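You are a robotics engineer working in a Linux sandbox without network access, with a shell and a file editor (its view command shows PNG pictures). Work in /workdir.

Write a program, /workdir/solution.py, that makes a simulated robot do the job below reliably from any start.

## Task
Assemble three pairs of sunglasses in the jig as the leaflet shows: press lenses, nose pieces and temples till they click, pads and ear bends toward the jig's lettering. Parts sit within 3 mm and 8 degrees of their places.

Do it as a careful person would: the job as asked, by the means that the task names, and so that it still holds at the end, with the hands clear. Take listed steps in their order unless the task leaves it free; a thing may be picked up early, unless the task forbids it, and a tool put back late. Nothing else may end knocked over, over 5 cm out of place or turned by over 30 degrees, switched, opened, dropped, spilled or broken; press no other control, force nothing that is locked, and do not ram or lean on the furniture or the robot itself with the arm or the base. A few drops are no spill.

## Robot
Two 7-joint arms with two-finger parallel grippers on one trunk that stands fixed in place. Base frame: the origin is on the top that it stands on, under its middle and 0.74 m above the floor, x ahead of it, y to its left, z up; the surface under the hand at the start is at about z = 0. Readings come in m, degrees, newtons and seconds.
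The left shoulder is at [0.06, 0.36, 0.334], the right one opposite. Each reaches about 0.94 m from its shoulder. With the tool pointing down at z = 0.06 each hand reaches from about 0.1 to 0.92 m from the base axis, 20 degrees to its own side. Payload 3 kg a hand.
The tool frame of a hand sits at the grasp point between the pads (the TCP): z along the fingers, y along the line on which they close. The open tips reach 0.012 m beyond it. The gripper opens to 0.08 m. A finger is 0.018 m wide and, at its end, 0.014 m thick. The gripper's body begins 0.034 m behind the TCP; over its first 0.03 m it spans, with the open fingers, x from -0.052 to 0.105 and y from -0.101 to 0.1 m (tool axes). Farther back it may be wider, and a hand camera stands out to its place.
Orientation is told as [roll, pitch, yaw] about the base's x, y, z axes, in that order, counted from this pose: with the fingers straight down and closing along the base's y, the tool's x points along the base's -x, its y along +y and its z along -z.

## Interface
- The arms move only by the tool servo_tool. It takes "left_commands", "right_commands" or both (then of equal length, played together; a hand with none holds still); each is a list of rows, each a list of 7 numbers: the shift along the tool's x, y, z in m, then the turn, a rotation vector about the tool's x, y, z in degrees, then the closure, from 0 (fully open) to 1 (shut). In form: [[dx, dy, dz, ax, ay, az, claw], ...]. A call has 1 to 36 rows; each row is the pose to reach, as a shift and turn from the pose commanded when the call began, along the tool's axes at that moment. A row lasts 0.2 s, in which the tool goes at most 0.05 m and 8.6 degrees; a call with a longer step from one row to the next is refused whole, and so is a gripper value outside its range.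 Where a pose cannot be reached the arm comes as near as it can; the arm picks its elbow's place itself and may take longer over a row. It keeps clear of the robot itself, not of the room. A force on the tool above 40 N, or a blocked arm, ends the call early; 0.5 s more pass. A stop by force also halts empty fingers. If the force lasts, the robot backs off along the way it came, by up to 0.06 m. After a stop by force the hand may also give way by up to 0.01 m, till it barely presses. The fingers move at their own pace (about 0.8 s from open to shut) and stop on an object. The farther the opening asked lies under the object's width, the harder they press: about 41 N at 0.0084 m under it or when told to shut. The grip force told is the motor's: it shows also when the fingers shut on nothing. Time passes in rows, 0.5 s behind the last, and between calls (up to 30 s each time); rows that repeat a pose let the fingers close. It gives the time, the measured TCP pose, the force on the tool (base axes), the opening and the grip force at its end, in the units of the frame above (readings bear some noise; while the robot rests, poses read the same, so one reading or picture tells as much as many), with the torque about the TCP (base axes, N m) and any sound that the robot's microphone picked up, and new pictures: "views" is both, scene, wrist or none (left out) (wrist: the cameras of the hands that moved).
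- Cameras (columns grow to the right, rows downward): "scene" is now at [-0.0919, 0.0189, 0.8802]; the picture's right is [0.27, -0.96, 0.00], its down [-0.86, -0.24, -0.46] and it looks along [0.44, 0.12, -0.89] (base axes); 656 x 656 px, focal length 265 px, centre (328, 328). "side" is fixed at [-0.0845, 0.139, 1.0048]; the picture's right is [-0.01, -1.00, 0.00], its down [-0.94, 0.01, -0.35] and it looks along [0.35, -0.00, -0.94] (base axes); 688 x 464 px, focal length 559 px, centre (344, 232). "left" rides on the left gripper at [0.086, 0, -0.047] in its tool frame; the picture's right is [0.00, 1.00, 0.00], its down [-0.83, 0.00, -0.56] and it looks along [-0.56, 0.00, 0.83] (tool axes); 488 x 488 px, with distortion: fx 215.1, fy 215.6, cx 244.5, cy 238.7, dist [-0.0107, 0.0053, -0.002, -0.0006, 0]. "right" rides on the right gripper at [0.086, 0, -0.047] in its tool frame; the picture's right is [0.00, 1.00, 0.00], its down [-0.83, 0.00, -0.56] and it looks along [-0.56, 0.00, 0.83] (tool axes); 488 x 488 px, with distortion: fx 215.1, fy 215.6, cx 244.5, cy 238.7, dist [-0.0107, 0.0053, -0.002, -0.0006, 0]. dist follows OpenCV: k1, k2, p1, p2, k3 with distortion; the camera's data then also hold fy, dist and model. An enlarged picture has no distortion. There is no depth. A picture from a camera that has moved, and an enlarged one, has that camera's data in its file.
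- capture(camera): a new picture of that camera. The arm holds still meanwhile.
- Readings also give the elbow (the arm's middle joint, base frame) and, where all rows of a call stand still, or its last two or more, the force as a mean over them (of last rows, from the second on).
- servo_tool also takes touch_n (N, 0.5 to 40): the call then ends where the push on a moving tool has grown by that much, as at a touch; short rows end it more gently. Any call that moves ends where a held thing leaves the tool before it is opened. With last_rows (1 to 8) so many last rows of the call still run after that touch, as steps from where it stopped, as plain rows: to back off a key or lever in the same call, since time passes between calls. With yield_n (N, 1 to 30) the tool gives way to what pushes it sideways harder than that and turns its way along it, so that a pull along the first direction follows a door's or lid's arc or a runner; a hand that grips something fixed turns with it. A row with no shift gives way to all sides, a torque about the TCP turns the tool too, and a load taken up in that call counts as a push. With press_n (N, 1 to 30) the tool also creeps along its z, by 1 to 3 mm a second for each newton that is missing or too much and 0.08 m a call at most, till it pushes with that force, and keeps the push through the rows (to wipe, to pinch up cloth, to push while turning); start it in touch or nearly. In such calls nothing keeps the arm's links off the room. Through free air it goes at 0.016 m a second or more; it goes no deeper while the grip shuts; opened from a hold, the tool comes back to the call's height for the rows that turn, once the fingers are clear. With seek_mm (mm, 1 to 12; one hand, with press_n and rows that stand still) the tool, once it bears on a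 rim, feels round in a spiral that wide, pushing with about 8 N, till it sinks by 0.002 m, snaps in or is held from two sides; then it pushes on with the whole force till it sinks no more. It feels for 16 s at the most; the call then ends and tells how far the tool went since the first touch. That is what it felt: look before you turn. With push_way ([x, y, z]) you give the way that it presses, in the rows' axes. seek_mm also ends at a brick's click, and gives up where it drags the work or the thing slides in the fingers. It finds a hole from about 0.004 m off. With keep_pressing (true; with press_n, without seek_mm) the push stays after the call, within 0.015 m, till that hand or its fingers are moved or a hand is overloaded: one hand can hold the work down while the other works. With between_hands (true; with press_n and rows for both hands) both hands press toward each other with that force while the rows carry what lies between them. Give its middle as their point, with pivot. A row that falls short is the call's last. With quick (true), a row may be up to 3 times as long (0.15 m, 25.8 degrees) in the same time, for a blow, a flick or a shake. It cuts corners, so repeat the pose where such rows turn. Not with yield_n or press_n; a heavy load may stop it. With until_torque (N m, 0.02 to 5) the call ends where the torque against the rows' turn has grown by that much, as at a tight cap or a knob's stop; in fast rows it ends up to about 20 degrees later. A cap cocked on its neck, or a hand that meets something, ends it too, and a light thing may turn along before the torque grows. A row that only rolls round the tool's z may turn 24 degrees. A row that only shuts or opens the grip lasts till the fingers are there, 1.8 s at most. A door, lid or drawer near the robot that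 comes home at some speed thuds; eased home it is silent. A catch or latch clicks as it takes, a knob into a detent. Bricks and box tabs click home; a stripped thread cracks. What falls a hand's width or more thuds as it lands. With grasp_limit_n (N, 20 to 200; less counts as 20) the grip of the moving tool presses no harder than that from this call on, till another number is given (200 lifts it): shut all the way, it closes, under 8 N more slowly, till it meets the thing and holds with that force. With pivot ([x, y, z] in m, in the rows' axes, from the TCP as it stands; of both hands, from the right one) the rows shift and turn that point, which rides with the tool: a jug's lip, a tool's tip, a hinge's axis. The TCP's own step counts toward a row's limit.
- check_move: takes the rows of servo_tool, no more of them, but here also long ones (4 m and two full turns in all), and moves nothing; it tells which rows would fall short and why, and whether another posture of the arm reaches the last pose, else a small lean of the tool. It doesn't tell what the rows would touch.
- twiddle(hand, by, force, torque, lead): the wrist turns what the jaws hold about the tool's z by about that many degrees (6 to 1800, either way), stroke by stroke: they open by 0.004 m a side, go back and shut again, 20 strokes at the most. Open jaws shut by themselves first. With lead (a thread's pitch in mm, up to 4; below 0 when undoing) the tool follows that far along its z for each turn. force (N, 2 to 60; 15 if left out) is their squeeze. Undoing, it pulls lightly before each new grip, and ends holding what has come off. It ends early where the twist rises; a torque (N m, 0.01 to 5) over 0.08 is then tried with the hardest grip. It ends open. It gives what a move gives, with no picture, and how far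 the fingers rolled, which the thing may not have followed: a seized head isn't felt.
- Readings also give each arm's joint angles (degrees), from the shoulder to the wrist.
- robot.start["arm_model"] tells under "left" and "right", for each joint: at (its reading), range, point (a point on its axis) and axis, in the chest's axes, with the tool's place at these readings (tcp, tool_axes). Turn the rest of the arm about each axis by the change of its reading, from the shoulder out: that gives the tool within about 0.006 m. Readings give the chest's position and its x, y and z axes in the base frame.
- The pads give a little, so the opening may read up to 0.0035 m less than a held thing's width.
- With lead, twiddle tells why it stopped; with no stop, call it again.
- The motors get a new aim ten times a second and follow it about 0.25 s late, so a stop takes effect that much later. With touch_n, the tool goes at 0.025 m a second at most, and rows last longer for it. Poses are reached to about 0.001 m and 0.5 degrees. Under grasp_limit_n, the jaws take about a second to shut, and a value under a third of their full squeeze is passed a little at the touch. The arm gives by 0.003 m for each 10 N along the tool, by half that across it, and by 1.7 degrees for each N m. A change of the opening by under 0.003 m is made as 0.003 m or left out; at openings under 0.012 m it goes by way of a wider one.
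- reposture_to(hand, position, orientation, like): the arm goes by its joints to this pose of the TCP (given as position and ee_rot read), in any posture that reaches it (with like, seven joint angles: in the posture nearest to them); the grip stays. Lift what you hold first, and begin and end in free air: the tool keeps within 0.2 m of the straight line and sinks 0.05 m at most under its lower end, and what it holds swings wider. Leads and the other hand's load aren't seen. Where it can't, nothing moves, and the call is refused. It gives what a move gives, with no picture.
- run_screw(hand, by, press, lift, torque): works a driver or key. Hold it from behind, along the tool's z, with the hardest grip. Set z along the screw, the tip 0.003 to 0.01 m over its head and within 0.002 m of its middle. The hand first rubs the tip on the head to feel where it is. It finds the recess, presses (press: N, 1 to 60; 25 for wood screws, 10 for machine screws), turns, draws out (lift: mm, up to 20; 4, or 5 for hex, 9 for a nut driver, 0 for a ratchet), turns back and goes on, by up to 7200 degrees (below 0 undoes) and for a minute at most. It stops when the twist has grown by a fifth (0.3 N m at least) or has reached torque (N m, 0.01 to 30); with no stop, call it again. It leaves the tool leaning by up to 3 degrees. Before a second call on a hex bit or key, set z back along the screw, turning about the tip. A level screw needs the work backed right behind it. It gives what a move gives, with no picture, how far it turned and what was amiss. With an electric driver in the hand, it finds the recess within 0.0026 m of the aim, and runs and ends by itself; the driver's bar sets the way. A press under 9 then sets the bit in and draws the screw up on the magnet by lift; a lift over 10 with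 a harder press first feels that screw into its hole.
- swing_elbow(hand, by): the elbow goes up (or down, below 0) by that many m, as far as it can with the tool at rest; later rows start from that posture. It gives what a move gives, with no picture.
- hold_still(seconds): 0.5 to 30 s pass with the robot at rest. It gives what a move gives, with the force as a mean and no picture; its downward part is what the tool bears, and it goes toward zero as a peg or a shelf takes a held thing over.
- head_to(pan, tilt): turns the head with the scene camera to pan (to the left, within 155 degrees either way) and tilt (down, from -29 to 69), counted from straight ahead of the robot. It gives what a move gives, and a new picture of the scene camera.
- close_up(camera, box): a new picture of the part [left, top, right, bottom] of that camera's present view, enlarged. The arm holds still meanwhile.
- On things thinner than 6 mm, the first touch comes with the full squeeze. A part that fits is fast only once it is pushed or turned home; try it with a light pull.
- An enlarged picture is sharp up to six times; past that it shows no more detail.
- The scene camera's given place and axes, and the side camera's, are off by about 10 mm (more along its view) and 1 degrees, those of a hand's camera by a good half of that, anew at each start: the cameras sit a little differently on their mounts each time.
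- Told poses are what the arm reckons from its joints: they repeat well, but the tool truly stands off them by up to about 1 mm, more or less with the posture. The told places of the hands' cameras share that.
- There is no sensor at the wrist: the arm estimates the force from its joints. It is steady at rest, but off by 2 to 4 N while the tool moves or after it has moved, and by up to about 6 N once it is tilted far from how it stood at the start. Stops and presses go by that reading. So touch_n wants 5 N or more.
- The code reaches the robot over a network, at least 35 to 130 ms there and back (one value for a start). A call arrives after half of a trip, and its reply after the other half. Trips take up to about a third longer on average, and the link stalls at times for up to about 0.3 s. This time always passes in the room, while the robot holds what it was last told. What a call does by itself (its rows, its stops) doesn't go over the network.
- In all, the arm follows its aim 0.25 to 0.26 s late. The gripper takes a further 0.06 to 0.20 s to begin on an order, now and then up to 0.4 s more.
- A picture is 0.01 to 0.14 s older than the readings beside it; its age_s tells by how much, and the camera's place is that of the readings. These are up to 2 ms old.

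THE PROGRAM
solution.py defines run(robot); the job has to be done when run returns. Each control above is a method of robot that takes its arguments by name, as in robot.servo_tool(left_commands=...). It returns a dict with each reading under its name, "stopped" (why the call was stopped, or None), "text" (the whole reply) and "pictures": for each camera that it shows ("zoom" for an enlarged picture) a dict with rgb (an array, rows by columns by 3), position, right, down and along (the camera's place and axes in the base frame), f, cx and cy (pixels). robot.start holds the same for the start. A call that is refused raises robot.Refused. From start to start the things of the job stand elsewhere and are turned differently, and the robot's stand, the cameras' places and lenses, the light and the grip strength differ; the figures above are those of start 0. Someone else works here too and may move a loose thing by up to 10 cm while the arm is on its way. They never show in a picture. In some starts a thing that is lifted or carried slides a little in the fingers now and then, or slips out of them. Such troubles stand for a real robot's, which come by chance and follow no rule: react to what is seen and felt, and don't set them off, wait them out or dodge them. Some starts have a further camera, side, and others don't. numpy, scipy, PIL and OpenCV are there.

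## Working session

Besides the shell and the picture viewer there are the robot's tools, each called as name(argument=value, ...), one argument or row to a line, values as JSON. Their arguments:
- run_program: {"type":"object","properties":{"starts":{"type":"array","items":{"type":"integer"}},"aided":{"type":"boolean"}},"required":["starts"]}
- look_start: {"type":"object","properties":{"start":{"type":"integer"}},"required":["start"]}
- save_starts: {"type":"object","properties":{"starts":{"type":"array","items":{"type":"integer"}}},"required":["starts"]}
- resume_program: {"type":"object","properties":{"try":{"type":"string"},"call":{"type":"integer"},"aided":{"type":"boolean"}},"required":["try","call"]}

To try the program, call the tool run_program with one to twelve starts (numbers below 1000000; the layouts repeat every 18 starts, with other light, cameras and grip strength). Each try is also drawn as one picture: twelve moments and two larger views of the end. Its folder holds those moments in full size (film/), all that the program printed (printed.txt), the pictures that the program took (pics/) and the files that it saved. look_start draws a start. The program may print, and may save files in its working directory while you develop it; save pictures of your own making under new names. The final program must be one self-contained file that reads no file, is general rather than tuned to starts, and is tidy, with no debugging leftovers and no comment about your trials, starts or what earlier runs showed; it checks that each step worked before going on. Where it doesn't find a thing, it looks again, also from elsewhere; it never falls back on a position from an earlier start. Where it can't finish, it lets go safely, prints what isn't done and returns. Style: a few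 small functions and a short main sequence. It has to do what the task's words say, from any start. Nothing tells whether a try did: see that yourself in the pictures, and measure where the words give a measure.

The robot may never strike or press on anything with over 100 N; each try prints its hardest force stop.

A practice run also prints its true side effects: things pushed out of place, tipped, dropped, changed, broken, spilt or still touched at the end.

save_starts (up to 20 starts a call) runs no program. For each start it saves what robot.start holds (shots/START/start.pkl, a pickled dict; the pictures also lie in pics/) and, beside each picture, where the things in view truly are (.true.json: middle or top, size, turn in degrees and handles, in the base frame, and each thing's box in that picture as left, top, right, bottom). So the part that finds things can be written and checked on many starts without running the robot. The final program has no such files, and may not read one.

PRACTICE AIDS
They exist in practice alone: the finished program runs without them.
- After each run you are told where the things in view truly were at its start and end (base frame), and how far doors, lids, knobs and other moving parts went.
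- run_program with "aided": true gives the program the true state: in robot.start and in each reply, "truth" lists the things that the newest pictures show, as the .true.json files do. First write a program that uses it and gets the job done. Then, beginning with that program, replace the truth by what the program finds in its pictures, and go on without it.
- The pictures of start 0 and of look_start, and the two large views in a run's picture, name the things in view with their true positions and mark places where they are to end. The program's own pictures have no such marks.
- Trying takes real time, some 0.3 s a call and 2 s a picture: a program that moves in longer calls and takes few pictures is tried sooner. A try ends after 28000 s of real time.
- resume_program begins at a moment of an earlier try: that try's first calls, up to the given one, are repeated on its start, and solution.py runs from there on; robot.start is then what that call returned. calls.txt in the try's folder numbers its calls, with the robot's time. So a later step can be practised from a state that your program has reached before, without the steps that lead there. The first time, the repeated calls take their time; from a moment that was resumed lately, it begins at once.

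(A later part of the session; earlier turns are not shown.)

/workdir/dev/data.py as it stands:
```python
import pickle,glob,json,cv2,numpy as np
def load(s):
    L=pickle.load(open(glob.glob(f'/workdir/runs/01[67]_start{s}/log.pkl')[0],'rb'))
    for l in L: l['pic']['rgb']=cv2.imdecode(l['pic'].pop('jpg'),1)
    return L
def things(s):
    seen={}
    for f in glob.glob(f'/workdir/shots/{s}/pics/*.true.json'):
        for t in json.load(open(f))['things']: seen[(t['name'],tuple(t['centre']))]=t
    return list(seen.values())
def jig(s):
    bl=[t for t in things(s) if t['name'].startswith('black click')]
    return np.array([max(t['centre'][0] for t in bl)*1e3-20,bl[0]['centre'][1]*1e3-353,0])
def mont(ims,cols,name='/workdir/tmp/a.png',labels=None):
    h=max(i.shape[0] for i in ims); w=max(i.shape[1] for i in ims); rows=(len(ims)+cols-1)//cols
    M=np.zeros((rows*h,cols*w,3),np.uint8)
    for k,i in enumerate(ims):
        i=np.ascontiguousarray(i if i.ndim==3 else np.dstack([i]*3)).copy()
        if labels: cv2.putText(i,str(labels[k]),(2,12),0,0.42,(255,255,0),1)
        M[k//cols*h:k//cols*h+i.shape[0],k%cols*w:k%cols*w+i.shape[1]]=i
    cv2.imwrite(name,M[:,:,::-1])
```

run_program(
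  starts=[126,128,129,130,131,133,134,135,136,137,138,139],
)

```text
start 126: the program ran to its end; ended at 1973 s after 1042 calls; force stops 3, the hardest at 47 N; side effects: none; picture: runs/051_start126/film.png
truly, at the start (base frame, m): black sunglass front middle [0.489, 0.165, 0.011], turned 92.0 degrees; red sunglass front middle [0.39, 0.154, 0.022], turned -84.0 degrees; cream sunglass front middle [0.385, -0.006, 0.019], turned -36.0 degrees; square green lens middle [0.292, -0.149, 0.024], turned -89.0 degrees; black click-in temple middle [0.385, 0.373, 0.078], turned 180.0 degrees; square green lens middle [0.293, -0.212, 0.024], turned -90.0 degrees; black click-in temple middle [0.345, 0.373, 0.078], turned 180.0 degrees; nose piece middle [0.151, 0.03, 0.005], turned -77.0 degrees; round brown lens middle [0.437, -0.14, 0.024], turned -90.0 degrees; red click-in temple middle [0.305, 0.373, 0.078], turned 180.0 degrees; round brown lens middle [0.429, -0.205, 0.024], turned -87.0 degrees; red click-in temple middle [0.265, 0.373, 0.078], turned 180.0 degrees; nose piece middle [0.192, 0.089, 0.005], turned 111.0 degrees; oval blue lens middle [0.365, -0.14, 0.024], turned -90.0 degrees; cream click-in temple middle [0.465, 0.373, 0.078], turned 180.0 degrees; oval blue lens middle [0.364, -0.225, 0.023], turned -93.0 degrees
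truly, at the end (base frame, m): black sunglass front middle [0.437, 0.02, 0.019], turned -90.0 degrees; red sunglass front middle [0.365, 0.02, 0.019], turned -90.0 degrees; cream sunglass front middle [0.293, 0.02, 0.019], turned -90.0 degrees; square green lens middle [0.437, -0.013, 0.016], turned -90.0 degrees; black click-in temple middle [0.43, 0.086, 0.091], turned -90.0 degrees; square green lens middle [0.437, 0.053, 0.016], turned -90.0 degrees; black click-in temple middle [0.43, -0.047, 0.091], turned -90.0 degrees; nose piece middle [0.368, 0.02, 0.024], turned -91.0 degrees; round brown lens middle [0.365, 0.053, 0.016], turned -168.0 degrees; red click-in temple middle [0.358, 0.087, 0.091], turned -90.0 degrees; round brown lens middle [0.365, -0.013, 0.016], turned -88.0 degrees; red click-in temple middle [0.358, -0.046, 0.091], turned -90.0 degrees; nose piece middle [0.439, 0.02, 0.024], turned -90.0 degrees; oval blue lens middle [0.293, -0.013, 0.016], turned -90.0 degrees; cream click-in temple middle [0.287, 0.086, 0.091], turned -89.0 degrees; oval blue lens middle [0.293, 0.053, 0.016], turned -89.0 degrees
Trying again: a nose piece is no longer where it was.
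Trying again: a nose piece did not click.
All parts are on their seats.

start 128: the program ran to its end; ended at 1990 s after 1015 calls; force stops 4, the hardest at 46 N; side effects: none; picture: runs/051_start128/film.png
truly, at the start (base frame, m): black sunglass front middle [0.552, 0.309, 0.006], turned 143.0 degrees; red sunglass front middle [0.319, 0.097, 0.02], turned -82.0 degrees; cream sunglass front middle [0.436, 0.148, 0.024], turned -96.0 degrees; square green lens middle [0.298, -0.237, 0.024], turned -82.0 degrees; black click-in temple middle [0.385, 0.273, 0.078], turned -180.0 degrees; square green lens middle [0.293, -0.312, 0.024], turned -90.0 degrees; black click-in temple middle [0.345, 0.273, 0.078], turned -180.0 degrees; nose piece middle [0.3, -0.168, 0.013], turned -48.0 degrees; round brown lens middle [0.43, -0.247, 0.024], turned -84.0 degrees; red click-in temple middle [0.305, 0.273, 0.078], turned -180.0 degrees; round brown lens middle [0.434, -0.313, 0.024], turned -87.0 degrees; red click-in temple middle [0.265, 0.273, 0.078], turned -180.0 degrees; nose piece middle [0.281, -0.393, 0.014], turned 112.0 degrees; oval blue lens middle [0.365, -0.24, 0.024], turned -90.0 degrees; cream click-in temple middle [0.465, 0.273, 0.078], turned -180.0 degrees; oval blue lens middle [0.361, -0.314, 0.024], turned -90.0 degrees
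truly, at the end (base frame, m): black sunglass front middle [0.437, -0.08, 0.019], turned -90.0 degrees; red sunglass front middle [0.365, -0.08, 0.019], turned -90.0 degrees; cream sunglass front middle [0.293, -0.08, 0.019], turned -90.0 degrees; square green lens middle [0.437, -0.047, 0.016], turned -90.0 degrees; black click-in temple middle [0.431, -0.013, 0.091], turned -91.0 degrees; square green lens middle [0.437, -0.113, 0.016], turned -90.0 degrees; black click-in temple middle [0.43, -0.146, 0.091], turned -90.0 degrees; nose piece middle [0.368, -0.08, 0.024], turned -90.0 degrees; round brown lens middle [0.365, -0.113, 0.016], turned -107.0 degrees; red click-in temple middle [0.359, -0.014, 0.091], turned -90.0 degrees; round brown lens middle [0.365, -0.047, 0.016], turned -111.0 degrees; red click-in temple middle [0.359, -0.147, 0.091], turned -90.0 degrees; nose piece middle [0.296, -0.08, 0.024], turned -90.0 degrees; oval blue lens middle [0.293, -0.047, 0.016], turned -91.0 degrees; cream click-in temple middle [0.287, -0.014, 0.091], turned -91.0 degrees; oval blue lens middle [0.293, -0.113, 0.016], turned -89.0 degrees
Trying again: a black front does not go down.
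Trying again: the fingers missed a black front.
Trying again: a nose piece cannot be moved from where it lies.
Trying again: a nose piece cannot be moved from where it lies.
Trying again: a nose piece cannot be moved from where it lies.
Trying again: a nose piece cannot be moved from where it lies.
All parts are on their seats.

start 129: the program ran to its end; ended at 1519 s after 836 calls; force stops 0; side effects: none; picture: runs/051_start129/film.png
truly, at the start (base frame, m): black sunglass front middle [0.26, 0.025, 0.012], turned -180.0 degrees; red sunglass front middle [0.28, -0.064, 0.019], turned -165.0 degrees; cream sunglass front middle [0.177, 0.204, 0.006], turned 105.0 degrees; square green lens middle [0.293, -0.24, 0.024], turned -90.0 degrees; black click-in temple middle [0.385, 0.273, 0.078], turned -180.0 degrees; square green lens middle [0.293, -0.312, 0.024], turned -90.0 degrees; black click-in temple middle [0.345, 0.273, 0.078], turned -180.0 degrees; nose piece middle [0.163, -0.165, 0.005], turned -71.0 degrees; round brown lens middle [0.437, -0.24, 0.024], turned -90.0 degrees; red click-in temple middle [0.305, 0.273, 0.078], turned -180.0 degrees; round brown lens middle [0.434, -0.319, 0.024], turned -89.0 degrees; red click-in temple middle [0.265, 0.273, 0.078], turned -180.0 degrees; nose piece middle [0.501, -0.193, 0.005], turned 49.0 degrees; oval blue lens middle [0.365, -0.24, 0.024], turned -90.0 degrees; cream click-in temple middle [0.465, 0.273, 0.078], turned -180.0 degrees; oval blue lens middle [0.36, -0.316, 0.024], turned -93.0 degrees
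truly, at the end (base frame, m): black sunglass front middle [0.437, -0.08, 0.019], turned -90.0 degrees; red sunglass front middle [0.365, -0.08, 0.019], turned -90.0 degrees; cream sunglass front middle [0.293, -0.08, 0.019], turned -90.0 degrees; square green lens middle [0.437, -0.047, 0.016], turned -90.0 degrees; black click-in temple middle [0.43, -0.013, 0.091], turned -90.0 degrees; square green lens middle [0.437, -0.113, 0.016], turned -90.0 degrees; black click-in temple middle [0.43, -0.146, 0.091], turned -90.0 degrees; nose piece middle [0.368, -0.08, 0.024], turned -91.0 degrees; round brown lens middle [0.365, -0.047, 0.016], turned -148.0 degrees; red click-in temple middle [0.359, -0.013, 0.091], turned -91.0 degrees; round brown lens middle [0.365, -0.113, 0.016], turned -109.0 degrees; red click-in temple middle [0.358, -0.146, 0.091], turned -91.0 degrees; nose piece middle [0.439, -0.08, 0.024], turned -90.0 degrees; oval blue lens middle [0.293, -0.113, 0.016], turned -90.0 degrees; cream click-in temple middle [0.286, -0.013, 0.091], turned -91.0 degrees; oval blue lens middle [0.293, -0.047, 0.016], turned -90.0 degrees
Trying again: a nose piece does not lie on its seat.
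All parts are on their seats.

start 130: the program ran to its end; ended at 2000 s after 1063 calls; force stops 3, the hardest at 40 N; side effects: none; picture: runs/051_start130/film.png
truly, at the start (base frame, m): black sunglass front middle [0.187, 0.215, 0.006], turned 30.0 degrees; red sunglass front middle [0.246, 0.101, 0.016], turned -162.0 degrees; cream sunglass front middle [0.444, -0.028, 0.019], turned 4.0 degrees; square green lens middle [0.297, -0.134, 0.024], turned -91.0 degrees; black click-in temple middle [0.385, 0.373, 0.078], turned 180.0 degrees; square green lens middle [0.289, -0.215, 0.024], turned -92.0 degrees; black click-in temple middle [0.345, 0.373, 0.078], turned 180.0 degrees; nose piece middle [0.319, -0.273, 0.011], turned -121.0 degrees; round brown lens middle [0.437, -0.14, 0.024], turned -90.0 degrees; red click-in temple middle [0.305, 0.373, 0.078], turned 180.0 degrees; round brown lens middle [0.437, -0.212, 0.024], turned -90.0 degrees; red click-in temple middle [0.265, 0.373, 0.078], turned 180.0 degrees; nose piece middle [0.4, 0.051, 0.013], turned 179.0 degrees; oval blue lens middle [0.365, -0.14, 0.024], turned -90.0 degrees; cream click-in temple middle [0.465, 0.373, 0.078], turned 180.0 degrees; oval blue lens middle [0.365, -0.21, 0.024], turned -91.0 degrees
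truly, at the end (base frame, m): black sunglass front middle [0.437, 0.02, 0.019], turned -90.0 degrees; red sunglass front middle [0.365, 0.02, 0.019], turned -90.0 degrees; cream sunglass front middle [0.293, 0.02, 0.019], turned -90.0 degrees; square green lens middle [0.437, 0.053, 0.016], turned -91.0 degrees; black click-in temple middle [0.431, 0.087, 0.091], turned -91.0 degrees; square green lens middle [0.437, -0.013, 0.016], turned -90.0 degrees; black click-in temple middle [0.43, -0.046, 0.091], turned -91.0 degrees; nose piece middle [0.368, 0.02, 0.024], turned -88.0 degrees; round brown lens middle [0.365, -0.013, 0.016], turned -135.0 degrees; red click-in temple middle [0.359, 0.087, 0.091], turned -91.0 degrees; round brown lens middle [0.365, 0.053, 0.016], turned -116.0 degrees; red click-in temple middle [0.359, -0.047, 0.091], turned -91.0 degrees; nose piece middle [0.44, 0.02, 0.024], turned -90.0 degrees; oval blue lens middle [0.293, 0.053, 0.016], turned -90.0 degrees; cream click-in temple middle [0.287, 0.087, 0.091], turned -90.0 degrees; oval blue lens middle [0.293, -0.013, 0.016], turned -90.0 degrees
Trying again: the fingers missed a nose piece.
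Trying again: the fingers missed a nose piece.
Trying again: a brown lens slipped out of the fingers.
Trying again: a nose piece does not lie on its seat.
Trying again: a nose piece does not lie on its seat.
Trying again: a red temple slipped out of the fingers.
Trying again: a red temple cannot be moved from where it lies.
All parts are on their seats.

start 131: the program ran to its end; ended at 1781 s after 960 calls; force stops 2, the hardest at 40 N; side effects: none; picture: runs/051_start131/film.png
truly, at the start (base frame, m): black sunglass front middle [0.123, -0.06, 0.006], turned -94.0 degrees; red sunglass front middle [0.241, -0.028, 0.023], turned -153.0 degrees; cream sunglass front middle [0.364, 0.159, 0.024], turned -164.0 degrees; square green lens middle [0.24, -0.246, 0.024], turned -84.0 degrees; black click-in temple middle [0.335, 0.273, 0.078], turned 180.0 degrees; square green lens middle [0.238, -0.339, 0.016], turned -87.0 degrees; black click-in temple middle [0.295, 0.273, 0.078], turned 180.0 degrees; nose piece middle [0.275, -0.445, 0.005], turned 23.0 degrees; round brown lens middle [0.387, -0.24, 0.024], turned -90.0 degrees; red click-in temple middle [0.255, 0.273, 0.078], turned 180.0 degrees; round brown lens middle [0.387, -0.305, 0.024], turned -89.0 degrees; red click-in temple middle [0.215, 0.273, 0.078], turned 180.0 degrees; nose piece middle [0.359, -0.486, 0.005], turned -6.0 degrees; oval blue lens middle [0.314, -0.243, 0.024], turned -90.0 degrees; cream click-in temple middle [0.415, 0.273, 0.078], turned 180.0 degrees; oval blue lens middle [0.315, -0.312, 0.024], turned -90.0 degrees
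truly, at the end (base frame, m): black sunglass front middle [0.387, -0.08, 0.019], turned -90.0 degrees; red sunglass front middle [0.315, -0.08, 0.019], turned -90.0 degrees; cream sunglass front middle [0.243, -0.08, 0.019], turned -90.0 degrees; square green lens middle [0.387, -0.113, 0.016], turned -90.0 degrees; black click-in temple middle [0.381, -0.013, 0.091], turned -91.0 degrees; square green lens middle [0.387, -0.047, 0.016], turned 90.0 degrees; black click-in temple middle [0.381, -0.146, 0.091], turned -91.0 degrees; nose piece middle [0.246, -0.08, 0.024], turned -89.0 degrees; round brown lens middle [0.315, -0.047, 0.016], turned -129.0 degrees; red click-in temple middle [0.309, -0.013, 0.091], turned -91.0 degrees; round brown lens middle [0.315, -0.113, 0.016], turned -106.0 degrees; red click-in temple middle [0.309, -0.146, 0.091], turned -91.0 degrees; nose piece middle [0.318, -0.08, 0.024], turned -90.0 degrees; oval blue lens middle [0.243, -0.047, 0.016], turned -90.0 degrees; cream click-in temple middle [0.237, -0.014, 0.091], turned -88.0 degrees; oval blue lens middle [0.243, -0.113, 0.016], turned -90.0 degrees
Trying again: the fingers missed a green lens.
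Trying again: the fingers missed a green lens.
Trying again: a green lens is no longer where it was.
All parts are on their seats.

start 133: the program ran to its end; ended at 2060 s after 1132 calls; force stops 0; side effects: none; picture: runs/051_start133/film.png
truly, at the start (base frame, m): black sunglass front middle [0.193, 0.278, 0.006], turned 71.0 degrees; red sunglass front middle [0.348, 0.229, 0.024], turned 162.0 degrees; cream sunglass front middle [0.326, 0.001, 0.019], turned -19.0 degrees; square green lens middle [0.293, -0.14, 0.024], turned -90.0 degrees; black click-in temple middle [0.385, 0.373, 0.078], turned -180.0 degrees; square green lens middle [0.296, -0.205, 0.024], turned -90.0 degrees; black click-in temple middle [0.345, 0.373, 0.078], turned -180.0 degrees; nose piece middle [0.254, -0.345, 0.005], turned 109.0 degrees; round brown lens middle [0.437, -0.14, 0.024], turned -90.0 degrees; red click-in temple middle [0.305, 0.373, 0.078], turned -180.0 degrees; round brown lens middle [0.437, -0.212, 0.024], turned -90.0 degrees; red click-in temple middle [0.265, 0.373, 0.078], turned -180.0 degrees; nose piece middle [0.143, -0.162, 0.005], turned 134.0 degrees; oval blue lens middle [0.365, -0.14, 0.024], turned -90.0 degrees; cream click-in temple middle [0.465, 0.373, 0.078], turned -180.0 degrees; oval blue lens middle [0.369, -0.221, 0.024], turned -83.0 degrees
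truly, at the end (base frame, m): black sunglass front middle [0.437, 0.02, 0.019], turned -90.0 degrees; red sunglass front middle [0.365, 0.02, 0.019], turned -90.0 degrees; cream sunglass front middle [0.293, 0.02, 0.019], turned -90.0 degrees; square green lens middle [0.437, 0.053, 0.016], turned -90.0 degrees; black click-in temple middle [0.431, 0.087, 0.091], turned -90.0 degrees; square green lens middle [0.437, -0.013, 0.016], turned -90.0 degrees; black click-in temple middle [0.43, -0.046, 0.091], turned -90.0 degrees; nose piece middle [0.296, 0.02, 0.024], turned -89.0 degrees; round brown lens middle [0.365, -0.013, 0.016], turned -158.0 degrees; red click-in temple middle [0.359, 0.087, 0.091], turned -90.0 degrees; round brown lens middle [0.365, 0.053, 0.016], turned -95.0 degrees; red click-in temple middle [0.358, -0.046, 0.091], turned -91.0 degrees; nose piece middle [0.44, 0.02, 0.024], turned -90.0 degrees; oval blue lens middle [0.293, -0.013, 0.016], turned -90.0 degrees; cream click-in temple middle [0.287, 0.087, 0.091], turned -90.0 degrees; oval blue lens middle [0.293, 0.053, 0.016], turned -91.0 degrees
Trying again: a red front is no longer where it was.
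Trying again: a black front does not go down.
Trying again: a nose piece does not lie on its seat.
Trying again: a nose piece does not lie on its seat.
Trying again: a nose piece does not lie on its seat.
Trying again: a nose piece does not lie on its seat.
Trying again: a nose piece does not lie on its seat.
Trying again: a nose piece does not lie on its seat.
Trying again: a nose piece does not lie on its seat.
Trying again: a nose piece does not lie on its seat.
Trying again: a nose piece does not lie on its seat.
All parts are on their seats.

start 134: the program ran to its end; ended at 1601 s after 879 calls; force stops 1, the hardest at 40 N; side effects: none; picture: runs/051_start134/film.png
truly, at the start (base frame, m): black sunglass front middle [0.461, 0.12, 0.021], turned -121.0 degrees; red sunglass front middle [0.18, -0.2, 0.006], turned -82.0 degrees; cream sunglass front middle [0.374, -0.034, 0.023], turned -11.0 degrees; square green lens middle [0.293, -0.24, 0.024], turned -90.0 degrees; black click-in temple middle [0.385, 0.273, 0.078], turned 180.0 degrees; square green lens middle [0.293, -0.311, 0.024], turned -96.0 degrees; black click-in temple middle [0.345, 0.273, 0.078], turned 180.0 degrees; nose piece middle [0.499, -0.211, 0.005], turned -159.0 degrees; round brown lens middle [0.437, -0.24, 0.024], turned -90.0 degrees; red click-in temple middle [0.305, 0.273, 0.078], turned 180.0 degrees; round brown lens middle [0.432, -0.312, 0.024], turned -89.0 degrees; red click-in temple middle [0.265, 0.273, 0.078], turned 180.0 degrees; nose piece middle [0.432, -0.102, 0.018], turned -170.0 degrees; oval blue lens middle [0.365, -0.24, 0.024], turned -90.0 degrees; cream click-in temple middle [0.465, 0.273, 0.078], turned 180.0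 degrees; oval blue lens middle [0.362, -0.357, 0.013], turned -96.0 degrees
truly, at the end (base frame, m): black sunglass front middle [0.437, -0.08, 0.019], turned -90.0 degrees; red sunglass front middle [0.365, -0.08, 0.019], turned -90.0 degrees; cream sunglass front middle [0.293, -0.08, 0.019], turned -90.0 degrees; square green lens middle [0.437, -0.047, 0.016], turned -90.0 degrees; black click-in temple middle [0.43, -0.013, 0.091], turned -90.0 degrees; square green lens middle [0.437, -0.113, 0.016], turned -90.0 degrees; black click-in temple middle [0.43, -0.146, 0.091], turned -90.0 degrees; nose piece middle [0.367, -0.08, 0.024], turned -91.0 degrees; round brown lens middle [0.365, -0.047, 0.016], turned -171.0 degrees; red click-in temple middle [0.358, -0.014, 0.091], turned -90.0 degrees; round brown lens middle [0.365, -0.113, 0.016], turned -117.0 degrees; red click-in temple middle [0.358, -0.147, 0.091], turned -90.0 degrees; nose piece middle [0.439, -0.08, 0.024], turned -90.0 degrees; oval blue lens middle [0.293, -0.113, 0.016], turned -90.0 degrees; cream click-in temple middle [0.286, -0.014, 0.091], turned -90.0 degrees; oval blue lens middle [0.293, -0.047, 0.016], turned -89.0 degrees
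All parts are on their seats.

start 135: the program ran to its end; ended at 2046 s after 1102 calls; force stops 1, the hardest at 40 N; side effects: none; picture: runs/051_start135/film.png
truly, at the start (base frame, m): black sunglass front middle [0.146, -0.106, 0.006], turned 58.0 degrees; red sunglass front middle [0.199, 0.149, 0.015], turned -113.0 degrees; cream sunglass front middle [0.342, 0.013, 0.022], turned 123.0 degrees; square green lens middle [0.249, -0.237, 0.024], turned -88.0 degrees; black click-in temple middle [0.335, 0.273, 0.078], turned -180.0 degrees; square green lens middle [0.241, -0.329, 0.02], turned -89.0 degrees; black click-in temple middle [0.295, 0.273, 0.078], turned -180.0 degrees; nose piece middle [0.265, -0.171, 0.013], turned 45.0 degrees; round brown lens middle [0.378, -0.246, 0.024], turned -98.0 degrees; red click-in temple middle [0.255, 0.273, 0.078], turned -180.0 degrees; round brown lens middle [0.387, -0.312, 0.024], turned -90.0 degrees; red click-in temple middle [0.215, 0.273, 0.078], turned -180.0 degrees; nose piece middle [0.438, -0.214, 0.005], turned 70.0 degrees; oval blue lens middle [0.311, -0.247, 0.024], turned -90.0 degrees; cream click-in temple middle [0.415, 0.273, 0.078], turned -180.0 degrees; oval blue lens middle [0.313, -0.321, 0.024], turned -87.0 degrees
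truly, at the end (base frame, m): black sunglass front middle [0.387, -0.08, 0.019], turned -90.0 degrees; red sunglass front middle [0.315, -0.08, 0.019], turned -90.0 degrees; cream sunglass front middle [0.243, -0.08, 0.019], turned -90.0 degrees; square green lens middle [0.387, -0.113, 0.016], turned -90.0 degrees; black click-in temple middle [0.381, -0.013, 0.091], turned -90.0 degrees; square green lens middle [0.387, -0.047, 0.016], turned -90.0 degrees; black click-in temple middle [0.381, -0.146, 0.091], turned -90.0 degrees; nose piece middle [0.246, -0.079, 0.024], turned -91.0 degrees; round brown lens middle [0.315, -0.047, 0.016], turned -174.0 degrees; red click-in temple middle [0.308, -0.013, 0.091], turned -90.0 degrees; round brown lens middle [0.315, -0.113, 0.016], turned -106.0 degrees; red click-in temple middle [0.308, -0.146, 0.091], turned -90.0 degrees; nose piece middle [0.39, -0.08, 0.024], turned -89.0 degrees; oval blue lens middle [0.243, -0.047, 0.016], turned -90.0 degrees; cream click-in temple middle [0.237, -0.013, 0.091], turned -89.0 degrees; oval blue lens middle [0.243, -0.113, 0.016], turned -89.0 degrees
Trying again: the left arm found no way.
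Trying again: a green lens is no longer where it was.
Trying again: the left arm found no way.
Trying again: the left arm found no way.
All parts are on their seats.

start 136: the program ran to its end; ended at 3574 s after 1894 calls; force stops 0; side effects: none; picture: runs/051_start136/film.png
truly, at the start (base frame, m): black sunglass front middle [0.127, 0.637, 0.006], turned -107.0 degrees; red sunglass front middle [0.256, 0.236, 0.023], turned -39.0 degrees; cream sunglass front middle [0.251, 0.438, 0.024], turned -100.0 degrees; square green lens middle [0.247, 0.119, 0.024], turned -91.0 degrees; black click-in temple middle [0.335, 0.623, 0.078], turned 180.0 degrees; square green lens middle [0.243, 0.038, 0.024], turned -90.0 degrees; black click-in temple middle [0.295, 0.623, 0.078], turned 180.0 degrees; nose piece middle [0.326, -0.107, 0.005], turned 104.0 degrees; round brown lens middle [0.387, 0.11, 0.024], turned -90.0 degrees; red click-in temple middle [0.255, 0.623, 0.078], turned 180.0 degrees; round brown lens middle [0.387, 0.044, 0.024], turned -92.0 degrees; red click-in temple middle [0.215, 0.623, 0.078], turned 180.0 degrees; nose piece middle [0.393, 0.245, 0.018], turned -150.0 degrees; oval blue lens middle [0.315, 0.11, 0.024], turned -90.0 degrees; cream click-in temple middle [0.415, 0.623, 0.078], turned 180.0 degrees; oval blue lens middle [0.315, 0.038, 0.024], turned -90.0 degrees
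truly, at the end (base frame, m): black sunglass front middle [0.387, 0.27, 0.019], turned -90.0 degrees; red sunglass front middle [0.315, 0.27, 0.019], turned -90.0 degrees; cream sunglass front middle [0.243, 0.27, 0.019], turned -90.0 degrees; square green lens middle [0.387, 0.303, 0.016], turned -90.0 degrees; black click-in temple middle [0.381, 0.336, 0.091], turned -90.0 degrees; square green lens middle [0.387, 0.237, 0.016], turned -90.0 degrees; black click-in temple middle [0.381, 0.203, 0.091], turned -90.0 degrees; nose piece middle [0.246, 0.27, 0.024], turned -88.0 degrees; round brown lens middle [0.315, 0.303, 0.016], turned -89.0 degrees; red click-in temple middle [0.309, 0.336, 0.091], turned -89.0 degrees; round brown lens middle [0.315, 0.237, 0.016], turned -115.0 degrees; red click-in temple middle [0.309, 0.203, 0.091], turned -89.0 degrees; nose piece middle [0.39, 0.27, 0.024], turned -91.0 degrees; oval blue lens middle [0.243, 0.303, 0.016], turned 91.0 degrees; cream click-in temple middle [0.237, 0.337, 0.091], turned -89.0 degrees; oval blue lens middle [0.243, 0.237, 0.016], turned -89.0 degrees
Trying again: a blue lens slipped out of the fingers.
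Trying again: a blue lens does not go down.
Trying again: a blue lens slipped out of the fingers.
Trying again: a blue lens slipped out of the fingers.
Trying again: the fingers missed a blue lens.
Trying again: a blue lens cannot be set down as it is held.
Trying again: a blue lens slipped out of the fingers.
Trying again: a blue lens cannot be set down as it is held.
Trying again: a blue lens is no longer where it was.
Trying again: a blue lens cannot be set down as it is held.
Trying again: a blue lens does not go down.
Trying again: the right arm found no way.
All parts are on their seats.

start 137: the program ran to its end; ended at 2818 s after 1210 calls; force stops 3, the hardest at 40 N; side effects: none; picture: runs/051_start137/film.png
truly, at the start (base frame, m): black sunglass front middle [0.431, 0.078, 0.012], turned -180.0 degrees; red sunglass front middle [0.215, 0.016, 0.013], turned -163.0 degrees; cream sunglass front middle [0.245, 0.176, 0.011], turned 67.0 degrees; square green lens middle [0.293, -0.19, 0.024], turned -90.0 degrees; black click-in temple middle [0.385, 0.323, 0.078], turned -180.0 degrees; square green lens middle [0.299, -0.269, 0.024], turned -85.0 degrees; black click-in temple middle [0.345, 0.323, 0.078], turned -180.0 degrees; nose piece middle [0.404, -0.11, 0.013], turned -73.0 degrees; round brown lens middle [0.428, -0.192, 0.024], turned -90.0 degrees; red click-in temple middle [0.305, 0.323, 0.078], turned -180.0 degrees; round brown lens middle [0.438, -0.268, 0.024], turned -88.0 degrees; red click-in temple middle [0.265, 0.323, 0.078], turned -180.0 degrees; nose piece middle [0.285, -0.425, 0.005], turned 70.0 degrees; oval blue lens middle [0.365, -0.19, 0.024], turned -90.0 degrees; cream click-in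 temple middle [0.465, 0.323, 0.078], turned -180.0 degrees; oval blue lens middle [0.355, -0.27, 0.022], turned -77.0 degrees
truly, at the end (base frame, m): black sunglass front middle [0.437, -0.03, 0.019], turned -90.0 degrees; red sunglass front middle [0.365, -0.03, 0.019], turned -90.0 degrees; cream sunglass front middle [0.293, -0.03, 0.019], turned -90.0 degrees; square green lens middle [0.437, 0.003, 0.016], turned -91.0 degrees; black click-in temple middle [0.431, 0.037, 0.091], turned -91.0 degrees; square green lens middle [0.437, -0.063, 0.016], turned -90.0 degrees; black click-in temple middle [0.43, -0.096, 0.091], turned -91.0 degrees; nose piece middle [0.368, -0.03, 0.024], turned -91.0 degrees; round brown lens middle [0.365, -0.063, 0.016], turned -103.0 degrees; red click-in temple middle [0.143, -0.027, 0.002], turned -99.0 degrees; round brown lens middle [0.365, 0.003, 0.016], turned -154.0 degrees; red click-in temple middle [0.359, -0.096, 0.091], turned -91.0 degrees; nose piece middle [0.296, -0.03, 0.024], turned -90.0 degrees; oval blue lens middle [0.293, -0.063, 0.016], turned -90.0 degrees; cream click-in temple middle [0.287, 0.036, 0.091], turned -90.0 degrees; oval blue lens middle [0.293, 0.003, 0.016], turned -89.0 degrees
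Trying again: the fingers missed a blue lens.
Trying again: the left arm found no way.
Trying again: the left arm found no way.
Trying again: a red temple slipped out of the fingers.
Trying again: a red temple has turned in the fingers.
Trying again: a red temple cannot be moved from where it lies.
Trying again: a red temple cannot be moved from where it lies.
Trying again: a red temple cannot be moved from where it lies.
Trying again: a red temple cannot be moved from where it lies.
Trying again: a red temple cannot be moved from where it lies.
Trying again: a red temple cannot be moved from where it lies.
Trying again: a red temple cannot be moved from where it lies.
Trying again: a red temple cannot be moved from where it lies.
Trying again: a red temple cannot be moved from where it lies.
Trying again: a red temple cannot be moved from where it lies.
Trying again: a red temple cannot be moved from where it lies.
Trying again: a red temple cannot be moved from where it lies.
Trying again: a red temple cannot be moved from where it lies.
Trying again: a red temple cannot be moved from where it lies.
Trying again: a red temple cannot be moved from where it lies.
Trying again: a red temple cannot be moved from where it lies.
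Trying again: a red temple cannot be moved from where it lies.
Trying again: a red temple cannot be moved from where it lies.
Trying again: a red temple cannot be moved from where it lies.
Trying again: a red temple cannot be moved from where it lies.
Trying again: a red temple cannot be moved from where it lies.
Trying again: a red temple cannot be moved from where it lies.
Trying again: a red temple cannot be moved from where it lies.
Trying again: a red temple cannot be moved from where it lies.
Trying again: a red temple cannot be moved from where it lies.
Trying again: a red temple cannot be moved from where it lies.
Trying again: a red temple cannot be moved from where it lies.
Trying again: a red temple cannot be moved from where it lies.
Trying again: a red temple cannot be moved from where it lies.
Trying again: a red temple cannot be moved from where it lies.
Trying again: a red temple cannot be moved from where it lies.
Trying again: a red temple cannot be moved from where it lies.
Trying again: a red temple cannot be moved from where it lies.
Stopped: gave up on a red temple.
Not done: red temple of the red pair

start 138: the program ran to its end; ended at 1682 s after 896 calls; force stops 1, the hardest at 40 N; side effects: none; picture: runs/051_start138/film.png
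truly, at the start (base frame, m): black sunglass front middle [0.256, 0.053, 0.016], turned 72.0 degrees; red sunglass front middle [0.19, -0.143, 0.006], turned -69.0 degrees; cream sunglass front middle [0.186, 0.246, 0.006], turned -123.0 degrees; square green lens middle [0.293, -0.24, 0.024], turned -90.0 degrees; black click-in temple middle [0.385, 0.273, 0.078], turned -180.0 degrees; square green lens middle [0.295, -0.339, 0.016], turned -93.0 degrees; black click-in temple middle [0.345, 0.273, 0.078], turned -180.0 degrees; nose piece middle [0.446, -0.109, 0.018], turned 148.0 degrees; round brown lens middle [0.436, -0.245, 0.024], turned -89.0 degrees; red click-in temple middle [0.305, 0.273, 0.078], turned -180.0 degrees; round brown lens middle [0.437, -0.312, 0.024], turned -90.0 degrees; red click-in temple middle [0.265, 0.273, 0.078], turned -180.0 degrees; nose piece middle [0.406, -0.422, 0.005], turned 18.0 degrees; oval blue lens middle [0.365, -0.24, 0.024], turned -90.0 degrees; cream click-in temple middle [0.465, 0.273, 0.078], turned -180.0 degrees; oval blue lens middle [0.363, -0.313, 0.024], turned -85.0 degrees
truly, at the end (base frame, m): black sunglass front middle [0.437, -0.08, 0.019], turned -90.0 degrees; red sunglass front middle [0.365, -0.08, 0.019], turned -90.0 degrees; cream sunglass front middle [0.293, -0.08, 0.019], turned -90.0 degrees; square green lens middle [0.437, -0.113, 0.016], turned -90.0 degrees; black click-in temple middle [0.43, -0.013, 0.091], turned -91.0 degrees; square green lens middle [0.437, -0.047, 0.016], turned -90.0 degrees; black click-in temple middle [0.43, -0.146, 0.091], turned -91.0 degrees; nose piece middle [0.368, -0.08, 0.024], turned -90.0 degrees; round brown lens middle [0.365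, -0.047, 0.016], turned -168.0 degrees; red click-in temple middle [0.359, -0.014, 0.091], turned -91.0 degrees; round brown lens middle [0.365, -0.113, 0.016], turned -113.0 degrees; red click-in temple middle [0.358, -0.146, 0.091], turned -92.0 degrees; nose piece middle [0.296, -0.08, 0.024], turned -90.0 degrees; oval blue lens middle [0.293, -0.047, 0.016], turned -90.0 degrees; cream click-in temple middle [0.287, -0.014, 0.091], turned -89.0 degrees; oval blue lens middle [0.293, -0.113, 0.016], turned -90.0 degrees
All parts are on their seats.

start 139: the program ran to its end; ended at 2114 s after 1036 calls; force stops 3, the hardest at 40 N; side effects: none; picture: runs/051_start139/film.png
truly, at the start (base frame, m): black sunglass front middle [0.169, 0.586, 0.006], turned -131.0 degrees; red sunglass front middle [0.203, 0.203, 0.011], turned -25.0 degrees; cream sunglass front middle [0.362, 0.198, 0.023], turned -118.0 degrees; square green lens middle [0.293, 0.06, 0.024], turned -90.0 degrees; black click-in temple middle [0.385, 0.573, 0.078], turned 180.0 degrees; square green lens middle [0.292, -0.039, 0.018], turned -92.0 degrees; black click-in temple middle [0.345, 0.573, 0.078], turned 180.0 degrees; nose piece middle [0.275, 0.166, 0.017], turned -64.0 degrees; round brown lens middle [0.437, 0.06, 0.024], turned -90.0 degrees; red click-in temple middle [0.305, 0.573, 0.078], turned 180.0 degrees; round brown lens middle [0.43, -0.013, 0.024], turned -88.0 degrees; red click-in temple middle [0.265, 0.573, 0.078], turned 180.0 degrees; nose piece middle [0.202, 0.016, 0.005], turned -15.0 degrees; oval blue lens middle [0.368, 0.053, 0.024], turned -86.0 degrees; cream click-in temple middle [0.465, 0.573, 0.078], turned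 180.0 degrees; oval blue lens middle [0.366, -0.018, 0.024], turned -82.0 degrees
truly, at the end (base frame, m): black sunglass front middle [0.437, 0.22, 0.019], turned -90.0 degrees; red sunglass front middle [0.365, 0.22, 0.019], turned -90.0 degrees; cream sunglass front middle [0.293, 0.22, 0.019], turned -90.0 degrees; square green lens middle [0.437, 0.187, 0.016], turned -90.0 degrees; black click-in temple middle [0.431, 0.287, 0.091], turned -90.0 degrees; square green lens middle [0.437, 0.253, 0.016], turned -89.0 degrees; black click-in temple middle [0.431, 0.154, 0.091], turned -90.0 degrees; nose piece middle [0.44, 0.22, 0.024], turned -87.0 degrees; round brown lens middle [0.365, 0.187, 0.016], turned -112.0 degrees; red click-in temple middle [0.358, 0.286, 0.091], turned -90.0 degrees; round brown lens middle [0.365, 0.253, 0.016], turned -111.0 degrees; red click-in temple middle [0.358, 0.153, 0.091], turned -90.0 degrees; nose piece middle [0.295, 0.22, 0.024], turned -90.0 degrees; oval blue lens middle [0.293, 0.187, 0.016], turned -92.0 degrees; cream click-in temple middle [0.286, 0.287, 0.091], turned -90.0 degrees; oval blue lens middle [0.293, 0.253, 0.016], turned -90.0 degrees
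Trying again: a blue lens slipped out of the fingers.
Trying again: a blue lens cannot be moved from where it lies.
Trying again: a blue lens cannot be moved from where it lies.
Trying again: a green lens does not lie on its seat.
Trying again: the fingers missed a green lens.
Trying again: a green lens cannot be moved from where it lies.
Trying again: a blue lens cannot be moved from where it lies.
Trying again: a nose piece is no longer where it was.
All parts are on their seats.
```

```bash
cd /workdir && cp solution.py tmp/solution_051.py && ls runs/051_start137 runs/051_start137/film | head -40 && cat tmp/z.py && cat tmp/z2.py
```

```text
runs/051_start137:
calls.txt
film
film.png
pics
printed.txt
solution.py

runs/051_start137/film:
00_0s.png
01_49s.png
02_134s.png
03_222s.png
04_462s.png
05_710s.png
06_977s.png
07_1203s.png
08_1648s.png
09_2027s.png
10_2646s.png
11_2818s.png
import sys; sys.path.insert(0,'/workdir/dev')
import glob,json,cv2,numpy as np
from data import mont
def zooms(r):
    d=glob.glob(f'/workdir/runs/{r}*')[0]
    fs=sorted(glob.glob(d+'/pics/*_zoom.png'),key=lambda f:int(f.split('/')[-1].split('_')[0]))
    calls=[l.split() for l in open(d+'/calls.txt') if 'close_up' in l]
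    return [(int(c[0]),float(c[1]),f,json.load(open(f[:-3]+'json'))) for c,f in zip(calls,fs)]
def aim(j,z=.02):
    p=np.array(j['position']); d=np.array(j['along'])+(244-j['cx'])/j['f']*np.array(j['right'])+(244-j['cy'])/j['f']*np.array(j['down'])
    return ((p+d*(z-p[2])/d[2])*1e3)[:2].round().astype(int)
if __name__=='__main__':
    Z=zooms(sys.argv[1]); a,b=map(float,sys.argv[2:4]); step=int(sys.argv[4]) if len(sys.argv)>4 else 1; size=int(sys.argv[5]) if len(sys.argv)>5 else 200
    S=[z for z in Z if a<=z[1]<=b][::step][:(1400//size)*6]
    mont([cv2.resize(cv2.imread(f)[:,:,::-1],(size,size),interpolation=cv2.INTER_AREA) for _,_,f,_ in S],1400//size,labels=['%d %ds %s'%(n,t,aim(j)) for n,t,_,j in S]); print(len(S),S[-1][:2])
import sys; sys.path.insert(0,'/workdir/tmp')
from z import *
Z=zooms(sys.argv[1]); P=np.array(eval(sys.argv[2]))/1e3; a,b=map(float,sys.argv[3:5]); step=int(sys.argv[5]); ims=[];lab=[]
for n,t,f,j in Z:
    if not a<=t<=b: continue
    R=np.array([j['right'],j['down'],j['along']]); im=cv2.imread(f)[:,:,::-1]
    gx,gy=np.meshgrid(np.arange(45,-45,-.5),np.arange(85,-85,-.5),indexing='ij')
    X=P+np.stack([gx,gy,0*gx],-1)/1e3; L=(X-j['position'])@R.T; uv=L[...,:2]/L[...,2:]*j['f']+(j['cx'],j['cy'])
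    if ((uv>0)&(uv<488)).all(-1).mean()>.6 and (L[...,2]>0).all():
        ims.append(cv2.remap(im,uv.astype(np.float32),None,1)); lab.append('%d %ds'%(n,t))
ims,lab=ims[::step][:28],lab[::step][:28]; mont(ims,4,labels=lab); print(lab[-1],len(ims))
```

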